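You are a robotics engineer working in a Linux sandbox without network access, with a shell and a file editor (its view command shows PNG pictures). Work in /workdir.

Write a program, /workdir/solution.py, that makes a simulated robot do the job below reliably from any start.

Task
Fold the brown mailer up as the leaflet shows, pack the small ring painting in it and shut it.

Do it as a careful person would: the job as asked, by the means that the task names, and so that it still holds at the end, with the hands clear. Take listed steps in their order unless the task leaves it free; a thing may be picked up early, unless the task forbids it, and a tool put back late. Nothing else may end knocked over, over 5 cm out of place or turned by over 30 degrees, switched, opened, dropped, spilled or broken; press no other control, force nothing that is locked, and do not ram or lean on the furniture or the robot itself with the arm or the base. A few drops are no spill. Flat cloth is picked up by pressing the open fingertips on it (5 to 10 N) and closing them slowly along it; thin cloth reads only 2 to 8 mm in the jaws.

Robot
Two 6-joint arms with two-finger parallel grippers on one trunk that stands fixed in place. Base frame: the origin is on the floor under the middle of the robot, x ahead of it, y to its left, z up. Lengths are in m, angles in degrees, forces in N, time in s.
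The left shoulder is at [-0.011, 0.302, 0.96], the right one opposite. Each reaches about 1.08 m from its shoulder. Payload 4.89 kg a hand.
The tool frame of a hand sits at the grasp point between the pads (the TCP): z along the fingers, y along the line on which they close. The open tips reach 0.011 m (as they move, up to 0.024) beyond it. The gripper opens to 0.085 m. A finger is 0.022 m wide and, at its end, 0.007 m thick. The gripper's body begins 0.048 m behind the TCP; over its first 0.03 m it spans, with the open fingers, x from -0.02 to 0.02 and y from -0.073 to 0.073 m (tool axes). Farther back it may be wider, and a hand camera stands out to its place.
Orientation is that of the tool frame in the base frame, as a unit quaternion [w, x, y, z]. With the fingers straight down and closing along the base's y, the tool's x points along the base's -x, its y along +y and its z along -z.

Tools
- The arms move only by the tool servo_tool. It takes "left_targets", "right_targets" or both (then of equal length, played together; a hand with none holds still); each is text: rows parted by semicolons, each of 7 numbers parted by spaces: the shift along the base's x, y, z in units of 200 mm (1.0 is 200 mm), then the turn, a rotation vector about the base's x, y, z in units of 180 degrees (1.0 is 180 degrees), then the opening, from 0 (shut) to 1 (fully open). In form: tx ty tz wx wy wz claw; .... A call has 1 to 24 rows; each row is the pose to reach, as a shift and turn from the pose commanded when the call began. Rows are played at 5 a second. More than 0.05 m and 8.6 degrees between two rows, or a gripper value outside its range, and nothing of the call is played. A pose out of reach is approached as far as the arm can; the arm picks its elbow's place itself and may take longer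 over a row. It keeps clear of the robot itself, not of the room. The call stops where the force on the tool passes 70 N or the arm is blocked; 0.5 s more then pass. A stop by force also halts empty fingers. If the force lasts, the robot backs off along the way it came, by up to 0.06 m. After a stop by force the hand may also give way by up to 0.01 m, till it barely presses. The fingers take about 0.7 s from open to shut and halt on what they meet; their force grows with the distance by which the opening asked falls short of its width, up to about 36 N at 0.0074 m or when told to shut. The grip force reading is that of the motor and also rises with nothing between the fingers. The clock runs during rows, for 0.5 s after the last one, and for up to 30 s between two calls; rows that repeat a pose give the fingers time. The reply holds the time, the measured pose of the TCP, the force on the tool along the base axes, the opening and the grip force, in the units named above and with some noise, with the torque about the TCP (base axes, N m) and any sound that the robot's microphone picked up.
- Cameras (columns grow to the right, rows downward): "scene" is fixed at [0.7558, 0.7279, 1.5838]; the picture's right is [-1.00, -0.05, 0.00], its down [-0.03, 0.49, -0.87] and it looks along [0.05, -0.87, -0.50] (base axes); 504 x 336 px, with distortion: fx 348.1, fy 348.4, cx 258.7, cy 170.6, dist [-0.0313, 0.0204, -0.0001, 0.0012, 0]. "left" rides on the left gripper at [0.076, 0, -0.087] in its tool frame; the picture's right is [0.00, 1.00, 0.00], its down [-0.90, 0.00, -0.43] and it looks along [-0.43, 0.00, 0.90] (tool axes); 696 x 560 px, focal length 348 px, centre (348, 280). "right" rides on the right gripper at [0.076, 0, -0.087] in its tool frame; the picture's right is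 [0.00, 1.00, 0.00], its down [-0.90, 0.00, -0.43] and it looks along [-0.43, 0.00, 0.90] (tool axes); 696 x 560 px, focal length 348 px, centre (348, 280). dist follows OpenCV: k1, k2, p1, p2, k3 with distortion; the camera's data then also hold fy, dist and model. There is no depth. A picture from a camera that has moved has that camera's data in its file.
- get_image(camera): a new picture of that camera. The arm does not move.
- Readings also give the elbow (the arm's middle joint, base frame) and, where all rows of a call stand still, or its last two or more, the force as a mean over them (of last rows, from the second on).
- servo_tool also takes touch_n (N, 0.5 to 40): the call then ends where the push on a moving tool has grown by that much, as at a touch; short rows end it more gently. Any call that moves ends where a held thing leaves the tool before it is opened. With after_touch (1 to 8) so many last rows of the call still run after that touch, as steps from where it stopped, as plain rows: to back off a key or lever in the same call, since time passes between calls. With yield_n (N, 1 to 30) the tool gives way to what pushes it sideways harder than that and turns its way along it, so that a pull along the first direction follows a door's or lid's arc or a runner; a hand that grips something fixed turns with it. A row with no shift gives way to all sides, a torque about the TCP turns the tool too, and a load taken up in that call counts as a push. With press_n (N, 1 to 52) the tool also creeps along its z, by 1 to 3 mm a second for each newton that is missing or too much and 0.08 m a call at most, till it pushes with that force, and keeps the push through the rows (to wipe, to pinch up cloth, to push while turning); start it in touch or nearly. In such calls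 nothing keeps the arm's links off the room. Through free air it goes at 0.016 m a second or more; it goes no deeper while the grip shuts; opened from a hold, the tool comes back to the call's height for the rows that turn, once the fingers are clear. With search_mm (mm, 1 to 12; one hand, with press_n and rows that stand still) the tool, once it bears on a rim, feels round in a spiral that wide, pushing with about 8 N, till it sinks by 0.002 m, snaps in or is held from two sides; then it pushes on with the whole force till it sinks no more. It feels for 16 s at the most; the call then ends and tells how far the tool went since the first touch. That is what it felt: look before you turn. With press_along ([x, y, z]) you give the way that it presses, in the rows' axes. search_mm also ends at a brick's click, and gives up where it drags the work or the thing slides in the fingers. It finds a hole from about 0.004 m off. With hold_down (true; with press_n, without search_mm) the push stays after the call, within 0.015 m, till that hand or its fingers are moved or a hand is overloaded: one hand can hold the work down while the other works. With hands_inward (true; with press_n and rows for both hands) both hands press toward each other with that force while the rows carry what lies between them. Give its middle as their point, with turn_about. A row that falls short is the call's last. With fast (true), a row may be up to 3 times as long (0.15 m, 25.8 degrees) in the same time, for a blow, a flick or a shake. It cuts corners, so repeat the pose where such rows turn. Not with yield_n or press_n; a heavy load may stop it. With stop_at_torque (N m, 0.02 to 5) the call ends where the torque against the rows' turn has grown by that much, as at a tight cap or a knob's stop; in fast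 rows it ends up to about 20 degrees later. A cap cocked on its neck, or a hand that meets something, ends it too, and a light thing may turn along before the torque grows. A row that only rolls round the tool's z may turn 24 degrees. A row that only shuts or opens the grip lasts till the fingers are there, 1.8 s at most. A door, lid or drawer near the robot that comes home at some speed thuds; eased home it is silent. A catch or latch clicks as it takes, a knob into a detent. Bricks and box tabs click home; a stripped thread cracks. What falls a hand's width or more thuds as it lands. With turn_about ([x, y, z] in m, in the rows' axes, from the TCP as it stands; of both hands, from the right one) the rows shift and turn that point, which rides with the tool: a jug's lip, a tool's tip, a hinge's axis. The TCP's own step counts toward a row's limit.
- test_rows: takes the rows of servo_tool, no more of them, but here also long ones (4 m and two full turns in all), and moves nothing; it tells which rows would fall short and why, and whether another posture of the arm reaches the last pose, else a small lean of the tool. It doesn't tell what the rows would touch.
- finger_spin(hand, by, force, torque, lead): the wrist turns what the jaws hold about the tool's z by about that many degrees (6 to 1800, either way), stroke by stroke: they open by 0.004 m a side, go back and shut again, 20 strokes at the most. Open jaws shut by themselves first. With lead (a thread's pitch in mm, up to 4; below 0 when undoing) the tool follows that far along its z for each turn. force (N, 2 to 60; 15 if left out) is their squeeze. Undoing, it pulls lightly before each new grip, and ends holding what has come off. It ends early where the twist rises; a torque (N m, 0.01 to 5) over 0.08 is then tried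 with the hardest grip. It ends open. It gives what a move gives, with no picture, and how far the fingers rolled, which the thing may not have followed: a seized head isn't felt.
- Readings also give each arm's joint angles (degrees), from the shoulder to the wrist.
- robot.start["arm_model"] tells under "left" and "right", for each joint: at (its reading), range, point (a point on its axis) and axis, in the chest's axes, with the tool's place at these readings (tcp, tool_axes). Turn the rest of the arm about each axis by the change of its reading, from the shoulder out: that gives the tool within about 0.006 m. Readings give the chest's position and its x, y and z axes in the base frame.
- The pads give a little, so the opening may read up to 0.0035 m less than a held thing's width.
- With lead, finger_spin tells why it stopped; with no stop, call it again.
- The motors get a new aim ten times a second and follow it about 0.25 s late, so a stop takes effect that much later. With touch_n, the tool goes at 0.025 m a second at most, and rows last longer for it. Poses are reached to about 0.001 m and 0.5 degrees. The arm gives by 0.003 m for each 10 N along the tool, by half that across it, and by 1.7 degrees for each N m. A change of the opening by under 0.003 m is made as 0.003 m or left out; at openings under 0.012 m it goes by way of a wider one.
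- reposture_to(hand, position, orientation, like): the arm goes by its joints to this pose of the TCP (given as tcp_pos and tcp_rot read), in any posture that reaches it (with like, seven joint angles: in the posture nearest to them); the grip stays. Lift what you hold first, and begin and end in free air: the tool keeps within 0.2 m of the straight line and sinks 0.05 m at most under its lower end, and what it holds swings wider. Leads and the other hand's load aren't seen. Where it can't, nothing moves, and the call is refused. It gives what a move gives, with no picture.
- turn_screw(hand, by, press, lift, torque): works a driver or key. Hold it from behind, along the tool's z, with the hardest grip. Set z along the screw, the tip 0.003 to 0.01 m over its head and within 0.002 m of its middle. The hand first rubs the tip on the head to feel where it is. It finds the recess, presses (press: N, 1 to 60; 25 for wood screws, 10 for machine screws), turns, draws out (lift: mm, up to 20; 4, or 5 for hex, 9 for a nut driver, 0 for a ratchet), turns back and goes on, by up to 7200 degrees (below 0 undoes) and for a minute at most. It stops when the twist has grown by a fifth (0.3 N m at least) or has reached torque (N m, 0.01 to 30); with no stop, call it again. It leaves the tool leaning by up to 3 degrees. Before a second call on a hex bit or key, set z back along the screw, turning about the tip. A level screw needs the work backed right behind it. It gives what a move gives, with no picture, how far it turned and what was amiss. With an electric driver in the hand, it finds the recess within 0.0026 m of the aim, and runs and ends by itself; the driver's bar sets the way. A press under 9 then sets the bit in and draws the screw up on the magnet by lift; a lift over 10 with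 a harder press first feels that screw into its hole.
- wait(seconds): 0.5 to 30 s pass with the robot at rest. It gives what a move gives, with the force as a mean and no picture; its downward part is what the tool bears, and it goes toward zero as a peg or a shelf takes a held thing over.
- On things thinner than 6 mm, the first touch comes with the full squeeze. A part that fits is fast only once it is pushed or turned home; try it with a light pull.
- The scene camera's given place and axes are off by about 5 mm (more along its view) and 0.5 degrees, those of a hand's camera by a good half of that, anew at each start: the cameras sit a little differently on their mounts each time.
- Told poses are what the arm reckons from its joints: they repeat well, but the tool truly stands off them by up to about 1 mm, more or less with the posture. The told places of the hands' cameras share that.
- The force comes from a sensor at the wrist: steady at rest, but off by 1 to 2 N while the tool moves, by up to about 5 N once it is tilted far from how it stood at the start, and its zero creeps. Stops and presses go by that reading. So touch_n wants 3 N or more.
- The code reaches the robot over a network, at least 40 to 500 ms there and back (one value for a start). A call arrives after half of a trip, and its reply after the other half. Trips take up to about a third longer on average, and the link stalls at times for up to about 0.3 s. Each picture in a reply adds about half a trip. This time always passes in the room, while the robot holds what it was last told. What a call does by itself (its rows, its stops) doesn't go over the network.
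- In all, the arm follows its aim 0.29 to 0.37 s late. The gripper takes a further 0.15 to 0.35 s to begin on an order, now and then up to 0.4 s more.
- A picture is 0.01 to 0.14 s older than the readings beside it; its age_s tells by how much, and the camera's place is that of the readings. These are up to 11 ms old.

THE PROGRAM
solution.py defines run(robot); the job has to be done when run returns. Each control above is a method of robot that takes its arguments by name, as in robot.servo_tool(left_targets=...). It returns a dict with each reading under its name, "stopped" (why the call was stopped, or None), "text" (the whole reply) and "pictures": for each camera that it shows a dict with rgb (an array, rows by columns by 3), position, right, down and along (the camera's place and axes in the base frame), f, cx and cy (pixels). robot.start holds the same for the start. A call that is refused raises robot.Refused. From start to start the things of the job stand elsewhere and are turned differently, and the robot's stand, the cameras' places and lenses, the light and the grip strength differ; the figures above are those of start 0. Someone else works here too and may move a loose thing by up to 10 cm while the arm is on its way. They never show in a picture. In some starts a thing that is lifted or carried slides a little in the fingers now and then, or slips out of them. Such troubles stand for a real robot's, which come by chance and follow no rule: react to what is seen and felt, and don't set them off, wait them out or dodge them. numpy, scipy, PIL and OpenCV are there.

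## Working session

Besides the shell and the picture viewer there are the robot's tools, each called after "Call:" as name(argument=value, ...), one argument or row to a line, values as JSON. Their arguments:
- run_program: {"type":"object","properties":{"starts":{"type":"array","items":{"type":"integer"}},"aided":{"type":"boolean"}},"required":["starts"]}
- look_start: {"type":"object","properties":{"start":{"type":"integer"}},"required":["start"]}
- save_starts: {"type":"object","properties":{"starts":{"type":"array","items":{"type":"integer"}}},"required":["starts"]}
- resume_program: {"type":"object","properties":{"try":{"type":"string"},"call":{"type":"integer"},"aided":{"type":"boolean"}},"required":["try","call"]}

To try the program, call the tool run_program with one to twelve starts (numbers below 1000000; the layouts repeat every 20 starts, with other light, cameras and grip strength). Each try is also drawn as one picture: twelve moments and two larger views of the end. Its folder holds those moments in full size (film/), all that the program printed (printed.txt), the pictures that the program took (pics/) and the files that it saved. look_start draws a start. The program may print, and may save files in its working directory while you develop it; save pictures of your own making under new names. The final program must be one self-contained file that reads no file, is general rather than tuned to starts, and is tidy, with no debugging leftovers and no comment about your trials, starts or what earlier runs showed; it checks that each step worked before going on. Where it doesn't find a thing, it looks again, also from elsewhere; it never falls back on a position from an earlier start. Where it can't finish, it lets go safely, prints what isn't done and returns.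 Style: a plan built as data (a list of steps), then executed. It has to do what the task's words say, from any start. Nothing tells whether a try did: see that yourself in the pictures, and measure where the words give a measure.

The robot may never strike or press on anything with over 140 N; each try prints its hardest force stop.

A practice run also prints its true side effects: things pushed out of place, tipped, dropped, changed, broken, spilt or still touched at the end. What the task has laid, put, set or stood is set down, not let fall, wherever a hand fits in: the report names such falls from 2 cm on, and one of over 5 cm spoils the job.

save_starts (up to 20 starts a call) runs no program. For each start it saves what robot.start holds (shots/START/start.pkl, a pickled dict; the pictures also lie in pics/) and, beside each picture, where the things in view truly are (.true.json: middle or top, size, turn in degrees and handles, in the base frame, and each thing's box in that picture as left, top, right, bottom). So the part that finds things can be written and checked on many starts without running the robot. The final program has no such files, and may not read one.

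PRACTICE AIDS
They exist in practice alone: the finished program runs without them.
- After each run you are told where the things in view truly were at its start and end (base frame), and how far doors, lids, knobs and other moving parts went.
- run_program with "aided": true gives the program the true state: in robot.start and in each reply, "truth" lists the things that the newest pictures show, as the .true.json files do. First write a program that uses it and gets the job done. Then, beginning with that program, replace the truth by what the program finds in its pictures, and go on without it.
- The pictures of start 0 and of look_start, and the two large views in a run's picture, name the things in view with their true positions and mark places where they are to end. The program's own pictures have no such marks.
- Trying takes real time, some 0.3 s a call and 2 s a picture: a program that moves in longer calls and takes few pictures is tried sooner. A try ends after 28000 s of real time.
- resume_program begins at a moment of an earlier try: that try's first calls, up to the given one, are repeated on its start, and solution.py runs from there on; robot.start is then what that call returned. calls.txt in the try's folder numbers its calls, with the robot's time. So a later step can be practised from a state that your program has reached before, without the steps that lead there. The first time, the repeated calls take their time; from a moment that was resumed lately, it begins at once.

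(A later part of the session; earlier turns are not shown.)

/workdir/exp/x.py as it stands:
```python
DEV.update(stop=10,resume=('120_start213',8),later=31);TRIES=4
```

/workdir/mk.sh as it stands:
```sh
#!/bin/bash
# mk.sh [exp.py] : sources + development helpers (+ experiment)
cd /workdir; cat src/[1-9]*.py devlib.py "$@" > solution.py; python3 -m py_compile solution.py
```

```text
truly, at the end (base frame, m): brown mailer middle [0.621, -0.289, 0.912], turned -73.0 degrees; brown mailer inside top [0.625, -0.288, 0.914], turned -73.0 degrees; brown mailer left wall top middle [0.594, -0.203, 0.966], turned to 89.8 degrees (shut 90.0, open 0.0); brown mailer left front ear middle [0.561, -0.214, 0.938], turned to 89.5 degrees (shut 90.0, open 0.0); brown mailer left outer wall middle [0.593, -0.2, 0.939], turned to 89.5 degrees (shut 90.0, open 0.0); brown mailer left inner wall middle [0.595, -0.207, 0.939], turned to 89.4 degrees (shut 90.0, open 0.0); brown mailer left lid wing middle [0.595, -0.211, 0.944], turned to 88.8 degrees (shut 90.0, open 0.0); brown mailer lid middle [0.621, -0.289, 0.963], turned to 90.9 degrees (shut 90.0, open 0.0); brown mailer front wall middle [0.562, -0.308, 0.939], turned to 89.1 degrees (shut 90.0, open 0.0); brown mailer back wall middle [0.679, -0.271, 0.939], turned to 91.3 degrees (shut 90.0, open 0.0); brown mailer right lid wing middle [0.645, -0.368, 0.944], turned to 88.8 degrees (shut 90.0, open 0.0); brown mailer right wall top middle [0.648, -0.375, 0.965], turned to 91.7 degrees (shut 90.0, open 0.0); brown mailer right front ear middle [0.615, -0.386, 0.938], turned to 89.5 degrees (shut 90.0, open 0.0); brown mailer right inner wall middle [0.647, -0.372, 0.939], turned to 87.5 degrees (shut 90.0, open 0.0);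 brown mailer right outer wall middle [0.649, -0.378, 0.939], turned to 89.5 degrees (shut 90.0, open 0.0); brown mailer right back ear middle [0.68, -0.365, 0.937], turned to 89.5 degrees (shut 90.0, open 0.0)
truly, parts that move: brown mailer right inner wall turns from 90 (shut) to 0 (open) degrees: 0 at the start, -0.6 to 108.2 on the way, 87.5 at the end; brown mailer right wall top turns from 90 (shut) to 0 (open) degrees: -0 at the start, -0.9 to 99.5 on the way, 91.7 at the end; brown mailer right outer wall turns from 90 (shut) to 0 (open) degrees: -0 at the start, -2.8 to 90.5 on the way, 89.5 at the end; brown mailer right front ear turns from 90 (shut) to 0 (open) degrees: -0 at the start, -7.1 to 140.6 on the way, 89.5 at the end; brown mailer right back ear turns from 90 (shut) to 0 (open) degrees: -0 at the start, -8.4 to 140.6 on the way, 89.5 at the end; brown mailer right lid wing turns from 90 (shut) to 0 (open) degrees: 0 at the start, 0 to 142.5 on the way, 88.8 at the end; brown mailer front wall turns from 90 (shut) to 0 (open) degrees: -0 at the start, -0.4 to 141.2 on the way, 89.1 at the end; brown mailer back wall turns from 90 (shut) to 0 (open) degrees: -0.1 at the start, -0.3 to 141.6 on the way, 91.3 at the end
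The mailer is folded, packed and shut.

start 518: the program ran to its end; ended at 722 s after 312 calls; force stops 0; side effects: none; picture: runs/126_start518/film.png
truly, at the start (base frame, m): brown mailer middle [0.693, -0.32, 0.913], turned -170.0 degrees; small ring painting middle [0.918, -0.092, 0.967], turned 31.0 degrees; brown mailer inside top [0.694, -0.323, 0.914], turned -170.0 degrees; brown mailer right inner wall middle [0.516, -0.351, 0.913], turned to 0.0 degrees (shut 90.0, open 0.0); brown mailer right wall top middle [0.545, -0.346, 0.913], turned to -0.0 degrees (shut 90.0, open 0.0); brown mailer right back ear middle [0.593, -0.425, 0.913], turned to -0.0 degrees (shut 90.0, open 0.0); brown mailer right outer wall middle [0.575, -0.34, 0.913], turned to -0.0 degrees (shut 90.0, open 0.0); brown mailer right lid wing middle [0.624, -0.511, 0.913], turned to 0.0 degrees (shut 90.0, open 0.0); brown mailer right front ear middle [0.562, -0.255, 0.913], turned to -0.0 degrees (shut 90.0, open 0.0); brown mailer back wall middle [0.708, -0.406, 0.913], turned to -0.1 degrees (shut 90.0, open 0.0); brown mailer lid middle [0.723, -0.491, 0.913], turned to 0.0 degrees (shut 90.0, open 0.0); brown mailer front wall middle [0.678, -0.233, 0.913], turned to -0.0 degrees (shut 90.0, open 0.0); brown mailer tuck flap middle [0.738, -0.573, 0.912], turned to 0.0 degrees (shut 90.0, open 0.0); brown mailer left back ear middle [0.823, -0.384, 0.913], turned to -0.0 degrees (shut 90.0, open 0.0); brown mailer left lid wing middle [0.823, -0.475, 0.913], turned to 0.0 degrees (shut 90.0, open 0.0); brown mailer left outer wall middle [0.811, -0.299, 0.913], turned to -0.0 degrees (shut 90.0, open 0.0)
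truly, at the end (base frame, m): brown mailer middle [0.578, -0.33, 0.912], turned -75.0 degrees; small ring painting middle [0.591, -0.329, 0.922], turned 105.0 degrees; brown mailer inside top [0.582, -0.329, 0.914], turned -75.0 degrees; brown mailer left wall top middle [0.554, -0.243, 0.965], turned to 92.6 degrees (shut 90.0, open 0.0); brown mailer left front ear middle [0.521, -0.253, 0.938], turned to 89.5 degrees (shut 90.0, open 0.0); brown mailer left outer wall middle [0.554, -0.24, 0.939], turned to 89.5 degrees (shut 90.0, open 0.0); brown mailer left lid wing middle [0.556, -0.251, 0.944], turned to 88.8 degrees (shut 90.0, open 0.0); brown mailer left inner wall middle [0.555, -0.247, 0.939], turned to 86.6 degrees (shut 90.0, open 0.0); brown mailer lid middle [0.579, -0.33, 0.963], turned to 90.9 degrees (shut 90.0, open 0.0); brown mailer front wall middle [0.519, -0.347, 0.939], turned to 89.2 degrees (shut 90.0, open 0.0); brown mailer back wall middle [0.637, -0.314, 0.939], turned to 91.2 degrees (shut 90.0, open 0.0); brown mailer right wall top middle [0.602, -0.417, 0.965], turned to 93.5 degrees (shut 90.0, open 0.0); brown mailer right front ear middle [0.569, -0.426, 0.938], turned to 89.5 degrees (shut 90.0, open 0.0); brown mailer right inner wall middle [0.601, -0.414, 0.939], turned to 85.7 degrees (shut 90.0, open 0.0); brown mailer right outer wall middle [0.603, -0.421, 0.939], turned to 89.5 degrees (shut 90.0, open 0.0); brown mailer right back ear middle [0.635, -0.408, 0.937], turned to 89.5 degrees (shut 90.0, open 0.0)
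truly, parts that move: brown mailer right inner wall turns from 90 (shut) to 0 (open) degrees: 0 at the start, -1 to 109.2 on the way, 85.7 at the end; brown mailer right wall top turns from 90 (shut) to 0 (open) degrees: -0 at the start, -1.4 to 99.5 on the way, 93.5 at the end; brown mailer right back ear turns from 90 (shut) to 0 (open) degrees: -0 at the start, -6.8 to 141.2 on the way, 89.5 at the end; brown mailer right outer wall turns from 90 (shut) to 0 (open) degrees: -0 at the start, -4.3 to 90.5 on the way, 89.5 at the end; brown mailer right lid wing turns from 90 (shut) to 0 (open) degrees: 0 at the start, 0 to 141.6 on the way, 88.8 at the end; brown mailer right front ear turns from 90 (shut) to 0 (open) degrees: -0 at the start, -5.9 to 141.6 on the way, 89.5 at the end; brown mailer back wall turns from 90 (shut) to 0 (open) degrees: -0.1 at the start, -0.2 to 140.7 on the way, 91.2 at the end; brown mailer lid turns from 90 (shut) to 0 (open) degrees: 0 at the start, -11.1 to 90.9 on the way, 90.9 at the end
The mailer is folded, packed and shut.

start 519: the program ran to its end; ended at 728 s after 331 calls; force stops 0; side effects: none; picture: runs/126_start519/film.png
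truly, at the start (base frame, m): brown mailer middle [0.69, -0.338, 0.913], turned -82.0 degrees; small ring painting middle [0.946, -0.097, 0.967], turned -18.0 degrees; brown mailer inside top [0.694, -0.338, 0.914], turned -82.0 degrees; brown mailer front wall middle [0.603, -0.35, 0.913], turned to -0.0 degrees (shut 90.0, open 0.0); brown mailer left front ear middle [0.588, -0.234, 0.913], turned to -0.0 degrees (shut 90.0, open 0.0); brown mailer right front ear middle [0.62, -0.466, 0.913], turned to -0.0 degrees (shut 90.0, open 0.0); brown mailer left outer wall middle [0.674, -0.219, 0.913], turned to -0.0 degrees (shut 90.0, open 0.0); brown mailer right outer wall middle [0.706, -0.457, 0.913], turned to -0.0 degrees (shut 90.0, open 0.0); brown mailer left wall top middle [0.669, -0.19, 0.913], turned to -0.0 degrees (shut 90.0, open 0.0); brown mailer right wall top middle [0.711, -0.487, 0.913], turned to -0.0 degrees (shut 90.0, open 0.0); brown mailer left inner wall middle [0.665, -0.161, 0.913], turned to 0.0 degrees (shut 90.0, open 0.0); brown mailer right inner wall middle [0.715, -0.516, 0.913], turned to 0.0 degrees (shut 90.0, open 0.0); brown mailer back wall middle [0.777, -0.326, 0.913], turned to -0.1 degrees (shut 90.0, open 0.0)
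truly, at the end (base frame, m): brown mailer middle [0.591, -0.321, 0.912], turned -75.0 degrees; small ring painting middle [0.602, -0.319, 0.922], turned -76.0 degrees; brown mailer inside top [0.594, -0.32, 0.914], turned -75.0 degrees; brown mailer left wall top middle [0.567, -0.234, 0.965], turned to 92.8 degrees (shut 90.0, open 0.0); brown mailer left front ear middle [0.533, -0.243, 0.938], turned to 89.5 degrees (shut 90.0, open 0.0); brown mailer left outer wall middle [0.566, -0.231, 0.939], turned to 89.5 degrees (shut 90.0, open 0.0); brown mailer left lid wing middle [0.568, -0.242, 0.944], turned to 88.8 degrees (shut 90.0, open 0.0); brown mailer left inner wall middle [0.568, -0.238, 0.939], turned to 86.4 degrees (shut 90.0, open 0.0); brown mailer front wall middle [0.531, -0.337, 0.939], turned to 89.1 degrees (shut 90.0, open 0.0); brown mailer tuck flap middle [0.534, -0.337, 0.938], turned to 88.7 degrees (shut 90.0, open 0.0); brown mailer lid middle [0.591, -0.321, 0.963], turned to 90.8 degrees (shut 90.0, open 0.0); brown mailer back wall middle [0.649, -0.305, 0.939], turned to 91.4 degrees (shut 90.0, open 0.0); brown mailer right wall top middle [0.614, -0.408, 0.966], turned to 90.5 degrees (shut 90.0, open 0.0); brown mailer right front ear middle [0.581, -0.417, 0.938], turned to 89.5 degrees (shut 90.0, open 0.0); brown mailer right inner wall middle [0.613, -0.404, 0.939], turned to 88.8 degrees (shut 90.0, open 0.0); brown mailer right outer wall middle [0.615, -0.411, 0.939], turned to 89.5 degrees (shut 90.0, open 0.0)
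truly, parts that move: brown mailer front wall turns from 90 (shut) to 0 (open) degrees: -0 at the start, -0.3 to 140.7 on the way, 89.1 at the end; brown mailer left front ear turns from 90 (shut) to 0 (open) degrees: -0 at the start, -9.4 to 140.7 on the way, 89.5 at the end; brown mailer right front ear turns from 90 (shut) to 0 (open) degrees: -0 at the start, -6.8 to 140 on the way, 89.5 at the end; brown mailer left outer wall turns from 90 (shut) to 0 (open) degrees: -0 at the start, -2.1 to 90.5 on the way, 89.5 at the end; brown mailer right outer wall turns from 90 (shut) to 0 (open) degrees: -0 at the start, -3.5 to 90.4 on the way, 89.5 at the end; brown mailer left wall top turns from 90 (shut) to 0 (open) degrees: -0 at the start, -0 to 99.5 on the way, 92.8 at the end; brown mailer right wall top turns from 90 (shut) to 0 (open) degrees: -0 at the start, -1 to 99.4 on the way, 90.5 at the end; brown mailer left inner wall turns from 90 (shut) to 0 (open) degrees: 0 at the start, 0 to 107.8 on the way, 86.4 at the end
The mailer is folded, packed and shut.

start 520: the program ran to its end; ended at 798 s after 299 calls; force stops 0; side effects: none; picture: runs/126_start520/film.png
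truly, at the start (base frame, m): brown mailer middle [0.853, -0.271, 0.913], turned 111.0 degrees; small ring painting middle [1.008, -0.073, 0.967], turned 85.0 degrees; brown mailer inside top [0.85, -0.272, 0.914], turned 111.0 degrees; brown mailer tuck flap middle [0.613, -0.363, 0.912], turned to 0.0 degrees (shut 90.0, open 0.0); brown mailer lid middle [0.69, -0.333, 0.913], turned to 0.0 degrees (shut 90.0, open 0.0); brown mailer right lid wing middle [0.652, -0.239, 0.913], turned to 0.0 degrees (shut 90.0, open 0.0); brown mailer left lid wing middle [0.725, -0.428, 0.913], turned to 0.0 degrees (shut 90.0, open 0.0); brown mailer back wall middle [0.771, -0.302, 0.913], turned to -0.1 degrees (shut 90.0, open 0.0); brown mailer right back ear middle [0.73, -0.193, 0.913], turned to -0.0 degrees (shut 90.0, open 0.0); brown mailer left back ear middle [0.814, -0.411, 0.913], turned to -0.0 degrees (shut 90.0, open 0.0)
truly, at the end (base frame, m): brown mailer middle [0.736, -0.181, 0.912], turned -44.0 degrees; small ring painting middle [1.008, -0.073, 0.967], turned 85.0 degrees; brown mailer inside top [0.739, -0.179, 0.914], turned -44.0 degrees; brown mailer left inner wall middle [0.653, -0.101, 0.969], turned to 77.0 degrees (shut 90.0, open 0.0); brown mailer right front ear middle [0.776, -0.274, 0.941], turned to 81.9 degrees (shut 90.0, open 0.0); brown mailer left lid wing middle [0.721, -0.051, 1.025], turned to -0.2 degrees (shut 90.0, open 0.0); brown mailer left front ear middle [0.642, -0.144, 0.941], turned to 83.1 degrees (shut 90.0, open 0.0); brown mailer left back ear middle [0.697, -0.088, 0.942], turned to 83.1 degrees (shut 90.0, open 0.0); brown mailer left outer wall middle [0.654, -0.102, 0.93], turned to 40.5 degrees (shut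 90.0, open 0.0); brown mailer right back ear middle [0.831, -0.218, 0.942], turned to 81.5 degrees (shut 90.0, open 0.0); brown mailer right outer wall middle [0.822, -0.265, 0.913], turned to 0.9 degrees (shut 90.0, open 0.0); brown mailer front wall middle [0.691, -0.228, 0.938], turned to 82.1 degrees (shut 90.0, open 0.0); brown mailer right wall top middle [0.843, -0.286, 0.913], turned to 0.1 degrees (shut 90.0, open 0.0); brown mailer lid middle [0.794, -0.122, 1.023], turned to -1.2 degrees (shut 90.0, open 0.0); brown mailer right lid wing middle [0.866, -0.192, 1.025], turned to 0.0 degrees (shut 90.0, open 0.0); brown mailer right inner wall middle [0.864, -0.306, 0.914], turned to -0.0 degrees (shut 90.0, open 0.0)
truly, parts that move: brown mailer tuck flap turns from 90 (shut) to 0 (open) degrees: 0 at the start, 0 to 0 on the way, 0 at the end; brown mailer lid turns from 90 (shut) to 0 (open) degrees: 0 at the start, -2 to 0.2 on the way, -1.2 at the end; brown mailer right lid wing turns from 90 (shut) to 0 (open) degrees: 0 at the start, 0 to 0 on the way, 0 at the end; brown mailer left lid wing turns from 90 (shut) to 0 (open) degrees: 0 at the start, -0.2 to 0.6 on the way, -0.2 at the end; brown mailer back wall turns from 90 (shut) to 0 (open) degrees: -0.1 at the start, -0.1 to 141.2 on the way, 79.8 at the end; brown mailer right back ear turns from 90 (shut) to 0 (open) degrees: -0 at the start, -7.6 to 139.8 on the way, 81.5 at the end; brown mailer left back ear turns from 90 (shut) to 0 (open) degrees: -0 at the start, -11 to 140.7 on the way, 83.1 at the end; brown mailer left outer wall turns from 90 (shut) to 0 (open) degrees: -0 at the start, -28.7 to 90.5 on the way, 40.5 at the end
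roll the first side wall over and lock it: the inner wall did not go down into the box
roll the first side wall over and lock it: the inner wall did not go down into the box
roll the first side wall over and lock it: the inner wall did not go down into the box
roll the first side wall over and lock it: it has not worked
roll the first side wall over and lock it: the inner wall did not go down into the box
Not done: roll the first side wall over and lock it; roll the other side wall over and lock it; stand the painting in the box; lay the painting flat; fold one wing of the lid in; fold the other wing in; fold the flap; shut the lid

start 529: the program ran to its end; ended at 341 s after 143 calls; force stops 0; side effects: none; picture: runs/126_start529/film.png
truly, at the start (base frame, m): brown mailer middle [0.745, -0.001, 0.913], turned -56.0 degrees; small ring painting middle [0.812, 0.344, 0.967], turned -177.0 degrees; brown mailer inside top [0.748, 0.001, 0.914], turned -56.0 degrees; brown mailer front wall middle [0.672, -0.05, 0.913], turned to -0.0 degrees (shut 90.0, open 0.0); brown mailer left front ear middle [0.608, 0.048, 0.913], turned to -0.0 degrees (shut 90.0, open 0.0); brown mailer left inner wall middle [0.646, 0.148, 0.913], turned to 0.0 degrees (shut 90.0, open 0.0); brown mailer right front ear middle [0.738, -0.147, 0.913], turned to -0.0 degrees (shut 90.0, open 0.0); brown mailer left wall top middle [0.662, 0.123, 0.913], turned to -0.0 degrees (shut 90.0, open 0.0); brown mailer left outer wall middle [0.678, 0.098, 0.913], turned to -0.0 degrees (shut 90.0, open 0.0); picture holder middle [0.812, 0.344, 0.928], turned -177.0 degrees
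truly, at the end (base frame, m): brown mailer middle [0.649, -0.002, 0.913], turned 170.0 degrees; small ring painting middle [0.812, 0.344, 0.967], turned -177.0 degrees; brown mailer inside top [0.648, -0.006, 0.914], turned 170.0 degrees; brown mailer right back ear middle [0.521, -0.068, 0.902], turned to -22.1 degrees (shut 90.0, open 0.0); brown mailer right lid wing middle [0.519, -0.159, 0.913], turned to 1.0 degrees (shut 90.0, open 0.0); brown mailer right inner wall middle [0.472, 0.028, 0.909], turned to -0.6 degrees (shut 90.0, open 0.0); brown mailer right wall top middle [0.501, 0.023, 0.911], turned to -0.9 degrees (shut 90.0, open 0.0); brown mailer right outer wall middle [0.53, 0.018, 0.912], turned to -1.6 degrees (shut 90.0, open 0.0); brown mailer lid middle [0.62, -0.174, 0.913], turned to 0.2 degrees (shut 90.0, open 0.0); brown mailer back wall middle [0.634, -0.089, 0.913], turned to -0.1 degrees (shut 90.0, open 0.0); brown mailer right front ear middle [0.544, 0.082, 0.937], turned to 1.2 degrees (shut 90.0, open 0.0); brown mailer tuck flap middle [0.606, -0.255, 0.913], turned to 0.1 degrees (shut 90.0, open 0.0); brown mailer front wall middle [0.66, 0.064, 0.938], turned to 80.0 degrees (shut 90.0, open 0.0); brown mailer left lid wing middle [0.719, -0.192, 0.913], turned to 0.9 degrees (shut 90.0, open 0.0); brown mailer left back ear middle [0.75, -0.107, 0.913], turned to 0.7 degrees (shut 90.0, open 0.0); brown mailer left outer wall middle [0.767, -0.022, 0.913], turned to 0.6 degrees (shut 90.0, open 0.0)
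truly, parts that move: brown mailer front wall turns from 90 (shut) to 0 (open) degrees: -0 at the start, -0.9 to 138.4 on the way, 80 at the end; brown mailer left front ear turns from 90 (shut) to 0 (open) degrees: -0 at the start, -5.4 to 1.3 on the way, -1 at the end; brown mailer left inner wall turns from 90 (shut) to 0 (open) degrees: 0 at the start, 0 to 1.3 on the way, 0.8 at the end; brown mailer right front ear turns from 90 (shut) to 0 (open) degrees: -0 at the start, -6.4 to 12.6 on the way, 1.2 at the end; brown mailer left wall top turns from 90 (shut) to 0 (open) degrees: -0 at the start, -0 to 1.3 on the way, 0.7 at the end; brown mailer left outer wall turns from 90 (shut) to 0 (open) degrees: -0 at the start, -1.5 to 0.8 on the way, 0.6 at the end; brown mailer right outer wall turns from 90 (shut) to 0 (open) degrees: -0 at the start, -7.7 to 1.8 on the way, -1.6 at the end; brown mailer right wall top turns from 90 (shut) to 0 (open) degrees: -0 at the start, -0.9 to 5 on the way, -0.9 at the end
fold the back wall up: it has not worked
fold the back wall up: the left hand's fingers did not find what they were to hold
fold the back wall up: the left hand's fingers did not find what they were to hold
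fold the back wall up: the left hand's fingers did not find what they were to hold
fold the back wall up: the left hand's fingers did not find what they were to hold
Not done: fold the back wall up; fold the first two ears in; fold the other two ears in; roll the first side wall over and lock it; roll the other side wall over and lock it; stand the painting in the box; lay the painting flat; fold one wing of the lid in; fold the other wing in; fold the flap; shut the lid

start 533: the program ran to its end; ended at 783 s after 317 calls; force stops 0; side effects: none; picture: runs/126_start533/film.png
truly, at the start (base frame, m): brown mailer middle [0.849, -0.273, 0.913], turned 97.0 degrees; small ring painting middle [1.049, -0.051, 0.967], turned 98.0 degrees; brown mailer inside top [0.845, -0.273, 0.914], turned 97.0 degrees; brown mailer tuck flap middle [0.594, -0.306, 0.912], turned to 0.0 degrees (shut 90.0, open 0.0); brown mailer left lid wing middle [0.687, -0.396, 0.913], turned to 0.0 degrees (shut 90.0, open 0.0); brown mailer lid middle [0.676, -0.296, 0.913], turned to 0.0 degrees (shut 90.0, open 0.0); brown mailer left back ear middle [0.778, -0.4, 0.913], turned to -0.0 degrees (shut 90.0, open 0.0); grey wiping cloth middle [0.518, -0.657, 0.912], its own corners [[0.312, -0.673, 0.912], [0.526, -0.857, 0.912], [0.714, -0.644, 0.912], [0.5, -0.461, 0.912]], 100% lying open; brown mailer right lid wing middle [0.661, -0.195, 0.913], turned to 0.0 degrees (shut 90.0, open 0.0); brown mailer back wall middle [0.761, -0.284, 0.913], turned to -0.1 degrees (shut 90.0, open 0.0); brown mailer right back ear middle [0.748, -0.168, 0.913], turned to -0.0 degrees (shut 90.0, open 0.0); brown mailer left outer wall middle [0.864, -0.392, 0.913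], turned to -0.0 degrees (shut 90.0, open 0.0); brown mailer left wall top middle [0.868, -0.421, 0.913], turned to -0.0 degrees (shut 90.0, open 0.0); brown mailer left inner wall middle [0.872, -0.451, 0.913], turned to 0.0 degrees (shut 90.0, open 0.0)
truly, at the end (base frame, m): brown mailer middle [0.622, -0.283, 0.912], turned -74.0 degrees; brown mailer inside top [0.626, -0.282, 0.914], turned -74.0 degrees; brown mailer left wall top middle [0.597, -0.197, 0.965], turned to 92.6 degrees (shut 90.0, open 0.0); brown mailer left outer wall middle [0.596, -0.193, 0.939], turned to 89.5 degrees (shut 90.0, open 0.0); brown mailer left lid wing middle [0.599, -0.204, 0.944], turned to 88.8 degrees (shut 90.0, open 0.0); brown mailer left back ear middle [0.63, -0.187, 0.937], turned to 89.5 degrees (shut 90.0, open 0.0); brown mailer lid middle [0.623, -0.283, 0.963], turned to 90.9 degrees (shut 90.0, open 0.0); brown mailer front wall middle [0.563, -0.301, 0.939], turned to 89.1 degrees (shut 90.0, open 0.0); brown mailer tuck flap middle [0.566, -0.3, 0.938], turned to 88.7 degrees (shut 90.0, open 0.0); brown mailer back wall middle [0.681, -0.266, 0.939], turned to 91.3 degrees (shut 90.0, open 0.0); brown mailer right lid wing middle [0.645, -0.363, 0.944], turned to 88.8 degrees (shut 90.0, open 0.0); brown mailer right wall top middle [0.647, -0.37, 0.965], turned to 91.8 degrees (shut 90.0, open 0.0); brown mailer right front ear middle [0.614, -0.38, 0.938], turned to 89.5 degrees (shut 90.0, open 0.0); brown mailer right inner wall middle [0.646, -0.366, 0.939], turned to 87.4 degrees (shut 90.0, open 0.0); brown mailer right outer wall middle [0.648, -0.373, 0.939], turned to 89.5 degrees (shut 90.0, open 0.0); side cupboard drawer middle [0.706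, -0.407, 0.753], slid to 0.0 (shut 0.0, open 0.4)
truly, parts that move: brown mailer tuck flap turns from 90 (shut) to 0 (open) degrees: 0 at the start, -0.3 to 119.3 on the way, 88.7 at the end; brown mailer left lid wing turns from 90 (shut) to 0 (open) degrees: 0 at the start, -1.6 to 144.9 on the way, 88.8 at the end; brown mailer lid turns from 90 (shut) to 0 (open) degrees: 0 at the start, -10.8 to 90.9 on the way, 90.9 at the end; brown mailer left back ear turns from 90 (shut) to 0 (open) degrees: -0 at the start, -10.5 to 143.9 on the way, 89.5 at the end; brown mailer right lid wing turns from 90 (shut) to 0 (open) degrees: 0 at the start, 0 to 141.5 on the way, 88.8 at the end; brown mailer back wall turns from 90 (shut) to 0 (open) degrees: -0.1 at the start, -0.1 to 141 on the way, 91.3 at the end; brown mailer right back ear turns from 90 (shut) to 0 (open) degrees: -0 at the start, -7.5 to 139.9 on the way, 89.6 at the end; brown mailer left outer wall turns from 90 (shut) to 0 (open) degrees: -0 at the start, -2.1 to 90.5 on the way, 89.5 at the end
The mailer is folded, packed and shut.

start 536: the program ran to its end; ended at 775 s after 333 calls; force stops 0; side effects: none; picture: runs/126_start536/film.png
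truly, at the start (base frame, m): brown mailer middle [0.725, -0.369, 0.912], turned -135.0 degrees; small ring painting middle [0.969, -0.001, 0.967], turned 99.0 degrees; brown mailer inside top [0.728, -0.372, 0.914], turned -135.0 degrees; brown mailer right front ear middle [0.581, -0.39, 0.912], turned to -0.0 degrees (shut 90.0, open 0.0); brown mailer right inner wall middle [0.598, -0.496, 0.912], turned to 0.0 degrees (shut 90.0, open 0.0); brown mailer right wall top middle [0.619, -0.475, 0.912], turned to 0.0 degrees (shut 90.0, open 0.0); brown mailer right outer wall middle [0.64, -0.454, 0.912], turned to 0.0 degrees (shut 90.0, open 0.0); brown mailer front wall middle [0.663, -0.307, 0.912], turned to 0.0 degrees (shut 90.0, open 0.0)
truly, at the end (base frame, m): brown mailer middle [0.621, -0.293, 0.912], turned -73.0 degrees; small ring painting middle [0.634, -0.29, 0.922], turned -74.0 degrees; brown mailer inside top [0.625, -0.292, 0.914], turned -73.0 degrees; brown mailer left wall top middle [0.595, -0.207, 0.965], turned to 91.5 degrees (shut 90.0, open 0.0); brown mailer left outer wall middle [0.594, -0.204, 0.939], turned to 89.5 degrees (shut 90.0, open 0.0); brown mailer left lid wing middle [0.597, -0.215, 0.944], turned to 88.8 degrees (shut 90.0, open 0.0); brown mailer lid middle [0.622, -0.293, 0.963], turned to 90.8 degrees (shut 90.0, open 0.0); brown mailer front wall middle [0.562, -0.311, 0.939], turned to 89.1 degrees (shut 90.0, open 0.0); brown mailer back wall middle [0.68, -0.276, 0.939], turned to 91.4 degrees (shut 90.0, open 0.0); brown mailer right wall top middle [0.648, -0.38, 0.965], turned to 92.8 degrees (shut 90.0, open 0.0); brown mailer right front ear middle [0.614, -0.39, 0.938], turned to 89.5 degrees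 (shut 90.0, open 0.0); brown mailer right inner wall middle [0.647, -0.376, 0.939], turned to 86.4 degrees (shut 90.0, open 0.0); brown mailer right outer wall middle [0.649, -0.383, 0.939], turned to 89.5 degrees (shut 90.0, open 0.0); picture holder middle [0.97, -0.001, 0.928], turned 100.0 degrees
truly, parts that move: brown mailer right front ear turns from 90 (shut) to 0 (open) degrees: -0 at the start, -6.7 to 142.2 on the way, 89.5 at the end; brown mailer right inner wall turns from 90 (shut) to 0 (open) degrees: 0 at the start, -0.8 to 109.1 on the way, 86.4 at the end; brown mailer right wall top turns from 90 (shut) to 0 (open) degrees: 0 at the start, -1.1 to 99.5 on the way, 92.8 at the end; brown mailer right outer wall turns from 90 (shut) to 0 (open) degrees: 0 at the start, -4 to 90.5 on the way, 89.5 at the end; brown mailer front wall turns from 90 (shut) to 0 (open) degrees: 0 at the start, -0.1 to 141 on the way, 89.1 at the end; brown mailer back wall turns from 90 (shut) to 0 (open) degrees: -0 at the start, -0.6 to 141.1 on the way, 91.4 at the end; brown mailer right back ear turns from 90 (shut) to 0 (open) degrees: 0 at the start, -7.2 to 140.3 on the way, 89.5 at the end; brown mailer right lid wing turns from 90 (shut) to 0 (open) degrees: 0 at the start, 0 to 140.9 on the way, 88.8 at the end
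fold the other two ears in: the mailer is no longer where it was
The mailer is folded, packed and shut.
```

```bash
cd /workdir && cat > ps.py <<'EOF'
import cv2,glob,sys,numpy as np
# ps.py run:first:last ...   -> v/p.png
ims=[]
for a in sys.argv[1:]:
    run,i,j=a.split(':'); p=sorted(glob.glob(f'runs/{run}/pics/*_right.png'),key=lambda f:int(f.split('/')[-1].split('_')[0]))
    for f in p:
        n=int(f.split('/')[-1].split('_')[0])
        if int(i)<=n<=int(j):
            a=cv2.imread(f); a=np.clip(a*min(2.5,210/np.percentile(a,95)),0,255).astype(np.uint8)
            a=cv2.resize(a[20:440,100:600],(350,294),interpolation=cv2.INTER_AREA); cv2.putText(a,run[-3:]+':%d'%n,(3,16),0,0.55,(0,255,0),2); ims.append(a)
while len(ims)%4: ims.append(ims[0]*0)
cv2.imwrite('v/p.png',np.vstack([np.hstack(ims[i:i+4]) for i in range(0,len(ims),4)]))
EOF
for k in 514 520 529; do ls runs/126_start$k/pics/*_right.png | xargs -n1 basename | cut -d_ -f1 | tr '\n' ' '; echo; done; sed -n 1,125p src/50_poses.py
```

```text
000 003 005 008 011 014 016 019 031 034 044 046 055 059 073 077 087 089 102 106 127 131 140 144 166 170 207 221 251 289 
000 003 005 008 010 013 015 018 030 034 043 047 061 064 077 081 091 095 117 119 129 133 155 159 184 223 262 312 314 
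000 003 005 008 010 013 015 018 030 033 042 045 054 057 066 070 079 081 094 098 107 110 122 124 136 144 152 160 171 


# ---------------------------------------------------------------- poses of the hands

ENDS = {"front": -1, "back": 1}
WALL_OVERFOLD, EAR_OVERFOLD, WING_OVERFOLD = 147.0, 145.0, 148.0    # card springs back by about 60 degrees


def dipping(way, pitch):
    """The unit vector that points `pitch` degrees below the level direction `way`."""
    return way * cosd(pitch) - UP * sind(pitch)


def vantage(target, azimuth, slant, span):
    """The camera `span` mm from the target, which it sees above the open fingers."""
    inward = -heading(azimuth)
    axes = tool_axes(dipping(inward, 108 - slant), -inward)
    return target - MM * span * dipping(inward, 90 - slant) - axes @ CAMERA_PLACE, axes, FULL_OPEN


def pinch(box, panel, folds, spot, way, camera, lift=0.0):
    """The pads on both faces of a panel. The tips' `spot` and the fingers' `way` are given on the flat blank."""
    turn, shift = fold(folds)[panel]
    axes = box.axes @ turn @ tool_axes(heading(way), camera * heading(way + 90))
    return tip_pose(box.to_base(turn @ [*spot, CARD / 2] + shift + lift * UP), axes)


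def dip(angle):
    """While the card that they raise is still low, the fingers point down a little: the wrist then clears the stand."""
    return max(0.0, 14 - angle / 4)


def ear_pinch(box, wall, angle):
    """The ear on side +1 is the handle by which a wall is folded."""
    end, ear = ENDS[wall], (f"{wall} ear", 1)
    return pinch(box, ear, {wall: angle, ear: dip(angle)}, (116, 85 * end), 180 + 30 * end, end, lift=1.0)


def floor_hold(box, side, height):
    """The shut fingers over the box's floor, leaning away from `side`, where the other hand works."""
    return tip_pose(box.at(-38 * side, -10, height), tool_axes(dipping(side * box.u, 70), -side * box.u))


def sweep(hinge, radius, angle, pitch, gap):
    """Where the shut fingertips, dipping by `pitch`, push an upright tab that has turned in by `angle`."""
    along, normal = np.array([cosd(angle), -sind(angle)]), np.array([sind(angle), cosd(angle)])
    stand_off = CARD / 2 + gap + PAD_HALF_WIDTH * abs(normal[1]) + TIP_THICKNESS * sind(pitch) * normal[0]
    return hinge + radius * along + stand_off * normal


def ear_push(box, side, end, angle, gap=0.0):
    u, v = sweep((90, BASE_V + 1), 42, angle, 42, gap)
    return tip_pose(box.at(side * u, end * v, 13), tool_axes(dipping(-side * box.u, 42), -box.v))


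def ear_draw(box, side):
    """Each finger comes down on one ear of this side; as the fingers close, they pull both walls upright."""
    return [tip_pose(box.at(side * u, 0, height), tool_axes(-UP, side * box.u), opening) for u, height, opening in
            ((98, 100, 85), (98, 66, 85), (97, 55, 85), (96, 51, 76), (95, 49, 66), (94, 47, 58))]


def ear_clamp(box, side):
    """The tips of both ears of this side between the pads; held so, the ears keep both walls as they stand."""
    return tip_pose(box.at(side * 90, 8, 12), tool_axes(dipping(box.v, 58), box.v))


def side_pose(box, side, u, height, pitch, opening=0.0):
    """At a side wall, with the pad's end of the lower, or outer, finger at `u` and `height`."""
    inward = -side * box.u
    middle = box.at(side * u, -8, height) + MM * opening / 2 * dipping(inward, pitch - 90)
    return tip_pose(middle, tool_axes(dipping(inward, pitch), -box.v), opening)


def side_raise(box, side, lever=100):
    """From under the side panel, `lever` mm from its crease: raise the outer wall, then open the fingers against it.

    The fingers slide toward the crease all the while, so that they do not lift the box. They open
    slowly, or the lower one would ride over the wall's upper edge.
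    """
    poses = [side_pose(box, side, u, -20, dip(-16)) for u in (230, BASE_U + lever)]
    for angle in range(0, 91, 9):
        radius, under = np.interp(angle, (0, 90), (lever, 45)), CARD / 2 + TIP_THICKNESS * cosd(angle)
        poses.append(side_pose(box, side, BASE_U + radius * cosd(angle) + under * sind(angle),
                               CARD / 2 + radius * sind(angle) - under * cosd(angle), dip(angle)))
    return poses + [side_pose(box, side, 95, 45 - opening / 10, -6, opening)
                    for opening in range(12, 67, 9) for _ in range(2)]


def side_roll(box, side, pitches):
    """The lower finger holds the outer wall; as the hand tips, the upper one rolls the inner wall over it."""
    return [side_pose(box, side, 95, 38, pitch, np.interp(pitch, (0, 90), (66, 45))) for pitch in pitches]


def side_squeeze(box, side):
    """Shut the fingers on the double wall while they sink along it."""
    stages = ((37, 15), (30, 11), (24, 9), (19, 9), (14, 9.5), (9, 10), (5, 10))
    return [side_pose(box, side, 95, height, 90, opening) for opening, height in stages for _ in range(2)]


def painting_grip(middle, along, up, tilt, opening=0.0):
    """The pads on the painting's faces near its top; the hand leans by `tilt` toward the end that `along` points to."""
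    axes = tool_axes(-up * cosd(tilt) - along * sind(tilt), up * sind(tilt) - along * cosd(tilt))
    return opened(tip_pose(middle + MM * (min(38, tilt) * along + 27 * up), axes, PAINTING_THICKNESS), opening)


def leaning_grip(box, side, v, angle, lift, tilt, opening=0.0):
    """That grip when the painting's lower edge is `lift` mm over the floor at `v` and it leans to the front."""
    up, face = dipping(-box.v, -angle), dipping(box.v, angle - 90)
    middle = box.at(0, v, CARD + lift) + MM * (PAINTING_HEIGHT * up + PAINTING_THICKNESS * face) / 2
    return painting_grip(middle, side * box.u, up, tilt, opening)


def standing_poses(box, side, tilt):
    """The painting comes upright over the box and is let down against the front wall."""
    return ([painting_grip(box.at(0, -35, 120), side * box.u, UP, tilt)]
            + [leaning_grip(box, side, *PAINTING_LEAN, lift, tilt) for lift in (25, -4)])


def laying_poses(box, side):
    """The right hand takes the leaning painting from above and draws its foot to the back wall."""
    return [leaning_grip(box, side, v, angle, lift, 0)
            for v, angle, lift in ((*PAINTING_LEAN, 0), (-38, 72, 4), (0, 60, 4), (44, 45, 4), (44, 45, -4))]


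def painting_descent(box, side):
```

```bash
cd /workdir && python3 ps.py 126_start514:144:251 126_start520:133:184 126_start529:94:124
```

```text
(no output)
```

View /workdir/v/p.png

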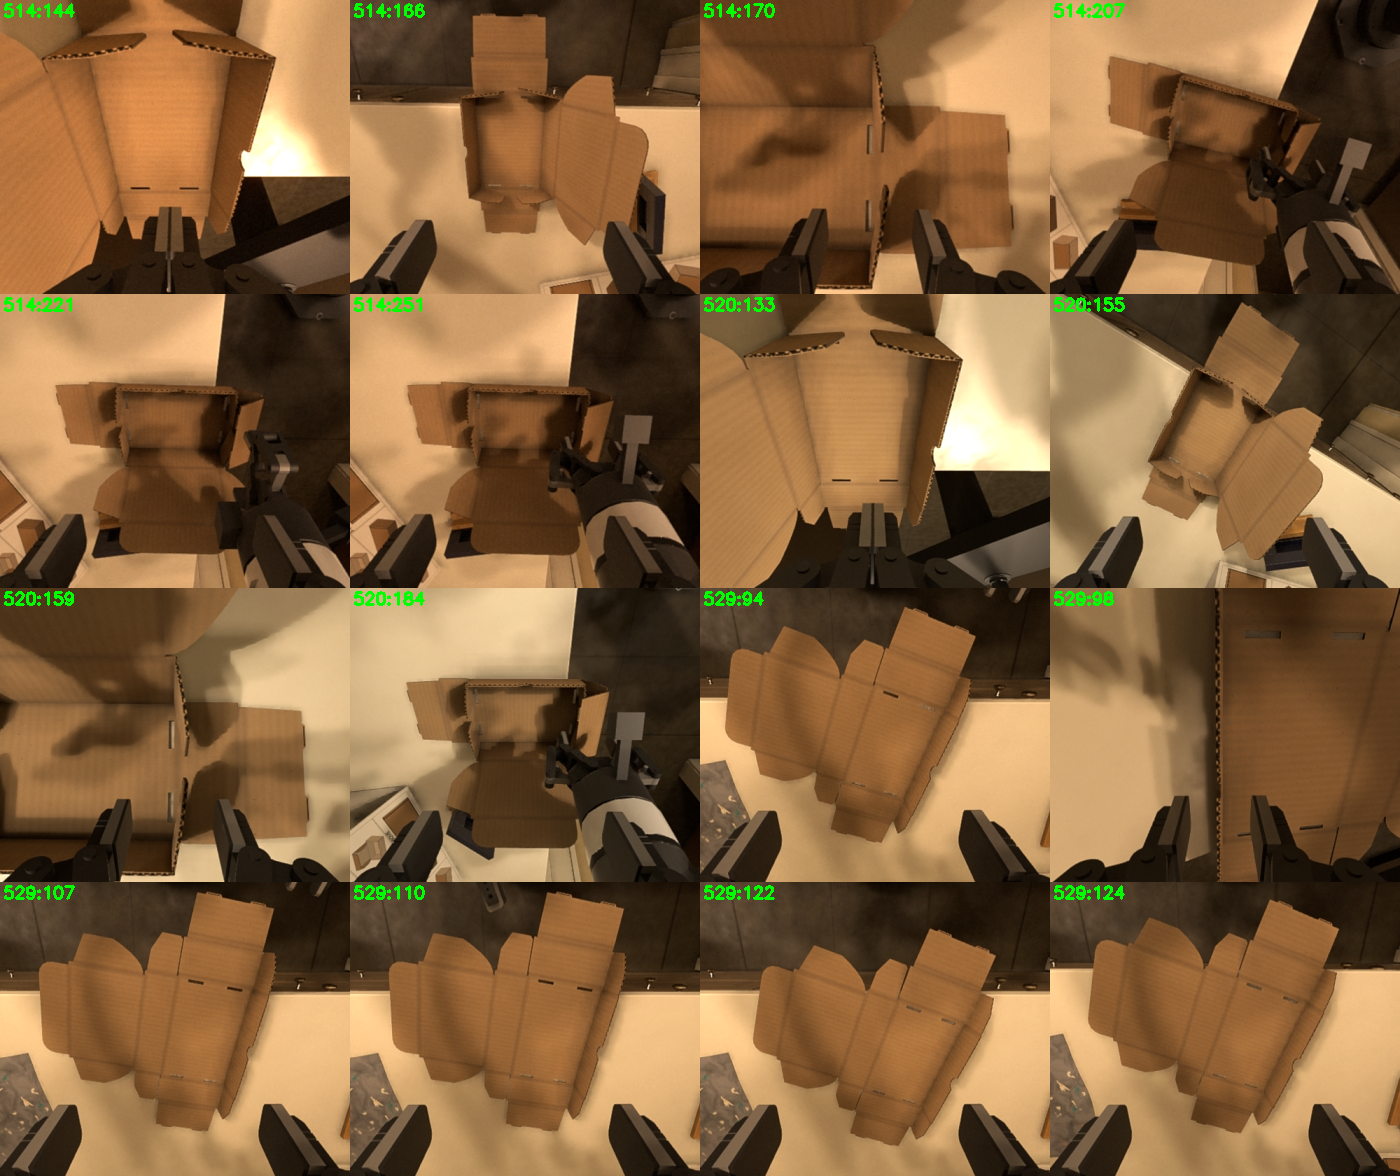

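```bash
cd /workdir && echo "DEV.update(stop=7);TRIES=2" > exp/x.py && ./mk.sh exp/log.py exp/x.py && sed -n 1,96p src/30_model.py | head -70
```

```text
# ---------------------------------------------------------------- the mailer

# The flat blank in mm: u runs along the base, v toward the lid. Side +1 lies at +u, side -1 at -u.
CARD = 3.0
BASE_U, BASE_V, WALL = 93.2, 61.5, 53.0
LID_U, LID_HINGE_V, FLAP_HINGE_V = 82.0, 114.5, 234.0
BLANK_MIDDLE = np.array([0.0, 58.0, 0.0])


def mirrored(half):
    return half + [(-u, v) for u, v in reversed(half)]


def make_panels():
    """name -> (parent, point on the hinge, hinge axis, outline); a positive angle folds inward."""
    notch = [(10.5 * cosd(a), -114.5 + 10.5 * sind(a)) for a in (0, 30, 60, 85)]
    flap_corner = [(56 + 22 * cosd(a), 259.3 + 22 * sind(a)) for a in (0, 22, 45, 68, 90)]
    panels = {
        "base": (None, None, None, mirrored([(BASE_U, -BASE_V), (BASE_U, BASE_V)])),
        "front": ("base", (0, -BASE_V), (-1, 0), mirrored(notch[::-1] + [(90, -114.5), (90, -BASE_V)])),
        "back": ("base", (0, BASE_V), (1, 0), mirrored([(90, BASE_V), (90, LID_HINGE_V)])),
        "lid": ("back", (0, LID_HINGE_V), (1, 0), mirrored([(LID_U, LID_HINGE_V), (LID_U, FLAP_HINGE_V)])),
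        "flap": ("lid", (0, FLAP_HINGE_V), (1, 0), mirrored([(78, FLAP_HINGE_V)] + flap_corner)),
    }
    ear = [(90, 64.3), (144, 64.3), (147.8, 68.5), (147.8, 96.8), (123.5, 110.3), (90, 112.4)]
    sides = {
        "front ear": ("front", 90, [(u, -v) for u, v in reversed(ear)]),
        "back ear": ("back", 90, ear),
        "outer": ("base", BASE_U, [(BASE_U, -63.3), (146.2, -63.3), (146.2, 63.3), (BASE_U, 63.3)]),
        "top": ("outer", 146.2, [(146.2, -59), (153.1, -58.7), (153.1, 58.7), (146.2, 59)]),
        "inner": ("top", 153.1, [(153.1, -58.7), (205, -55.8), (205, 55.8), (153.1, 58.7)]),
        "wing": ("lid", LID_U, [(LID_U, 117.5), (90, 119), (101, 127.5), (112, 141), (126.7, 167.5),
                                (126.7, 212), (LID_U, 228)]),
    }
    for side in (1, -1):
        for name, (parent, hinge_u, outline) in sides.items():
            parent = (parent, side) if parent in sides else parent
            panels[name, side] = (parent, (side * hinge_u, 0), (0, -side),
                                  [(side * u, v) for u, v in outline][::side])
    return panels


PANELS = make_panels()
UPRIGHT = {"front": 90.0, "back": 90.0}


def ears(side):
    return {("front ear", side): 80.0, ("back ear", side): 80.0}


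def side_wall(side):
    return {(name, side): 90.0 for name in ("outer", "top", "inner", "front ear", "back ear")} | UPRIGHT


def fold(angles):
    """name -> (rotation, shift) that takes flat coordinates (z from the underside) to folded ones."""
    placed = {"base": (np.eye(3), np.zeros(3))}
    for name, (parent, point, axis, _) in PANELS.items():
        if parent is not None:
            turn, shift = placed[parent]
            pivot, own = np.array([*point, CARD / 2]), turning([*axis, 0], angles.get(name, 0.0))
            placed[name] = turn @ own, turn @ (pivot - own @ pivot) + shift
    return placed


def cover(outline, step):
    """Points inside and round a polygon, about `step` apart."""
    corners = np.array(outline, np.float32)
```

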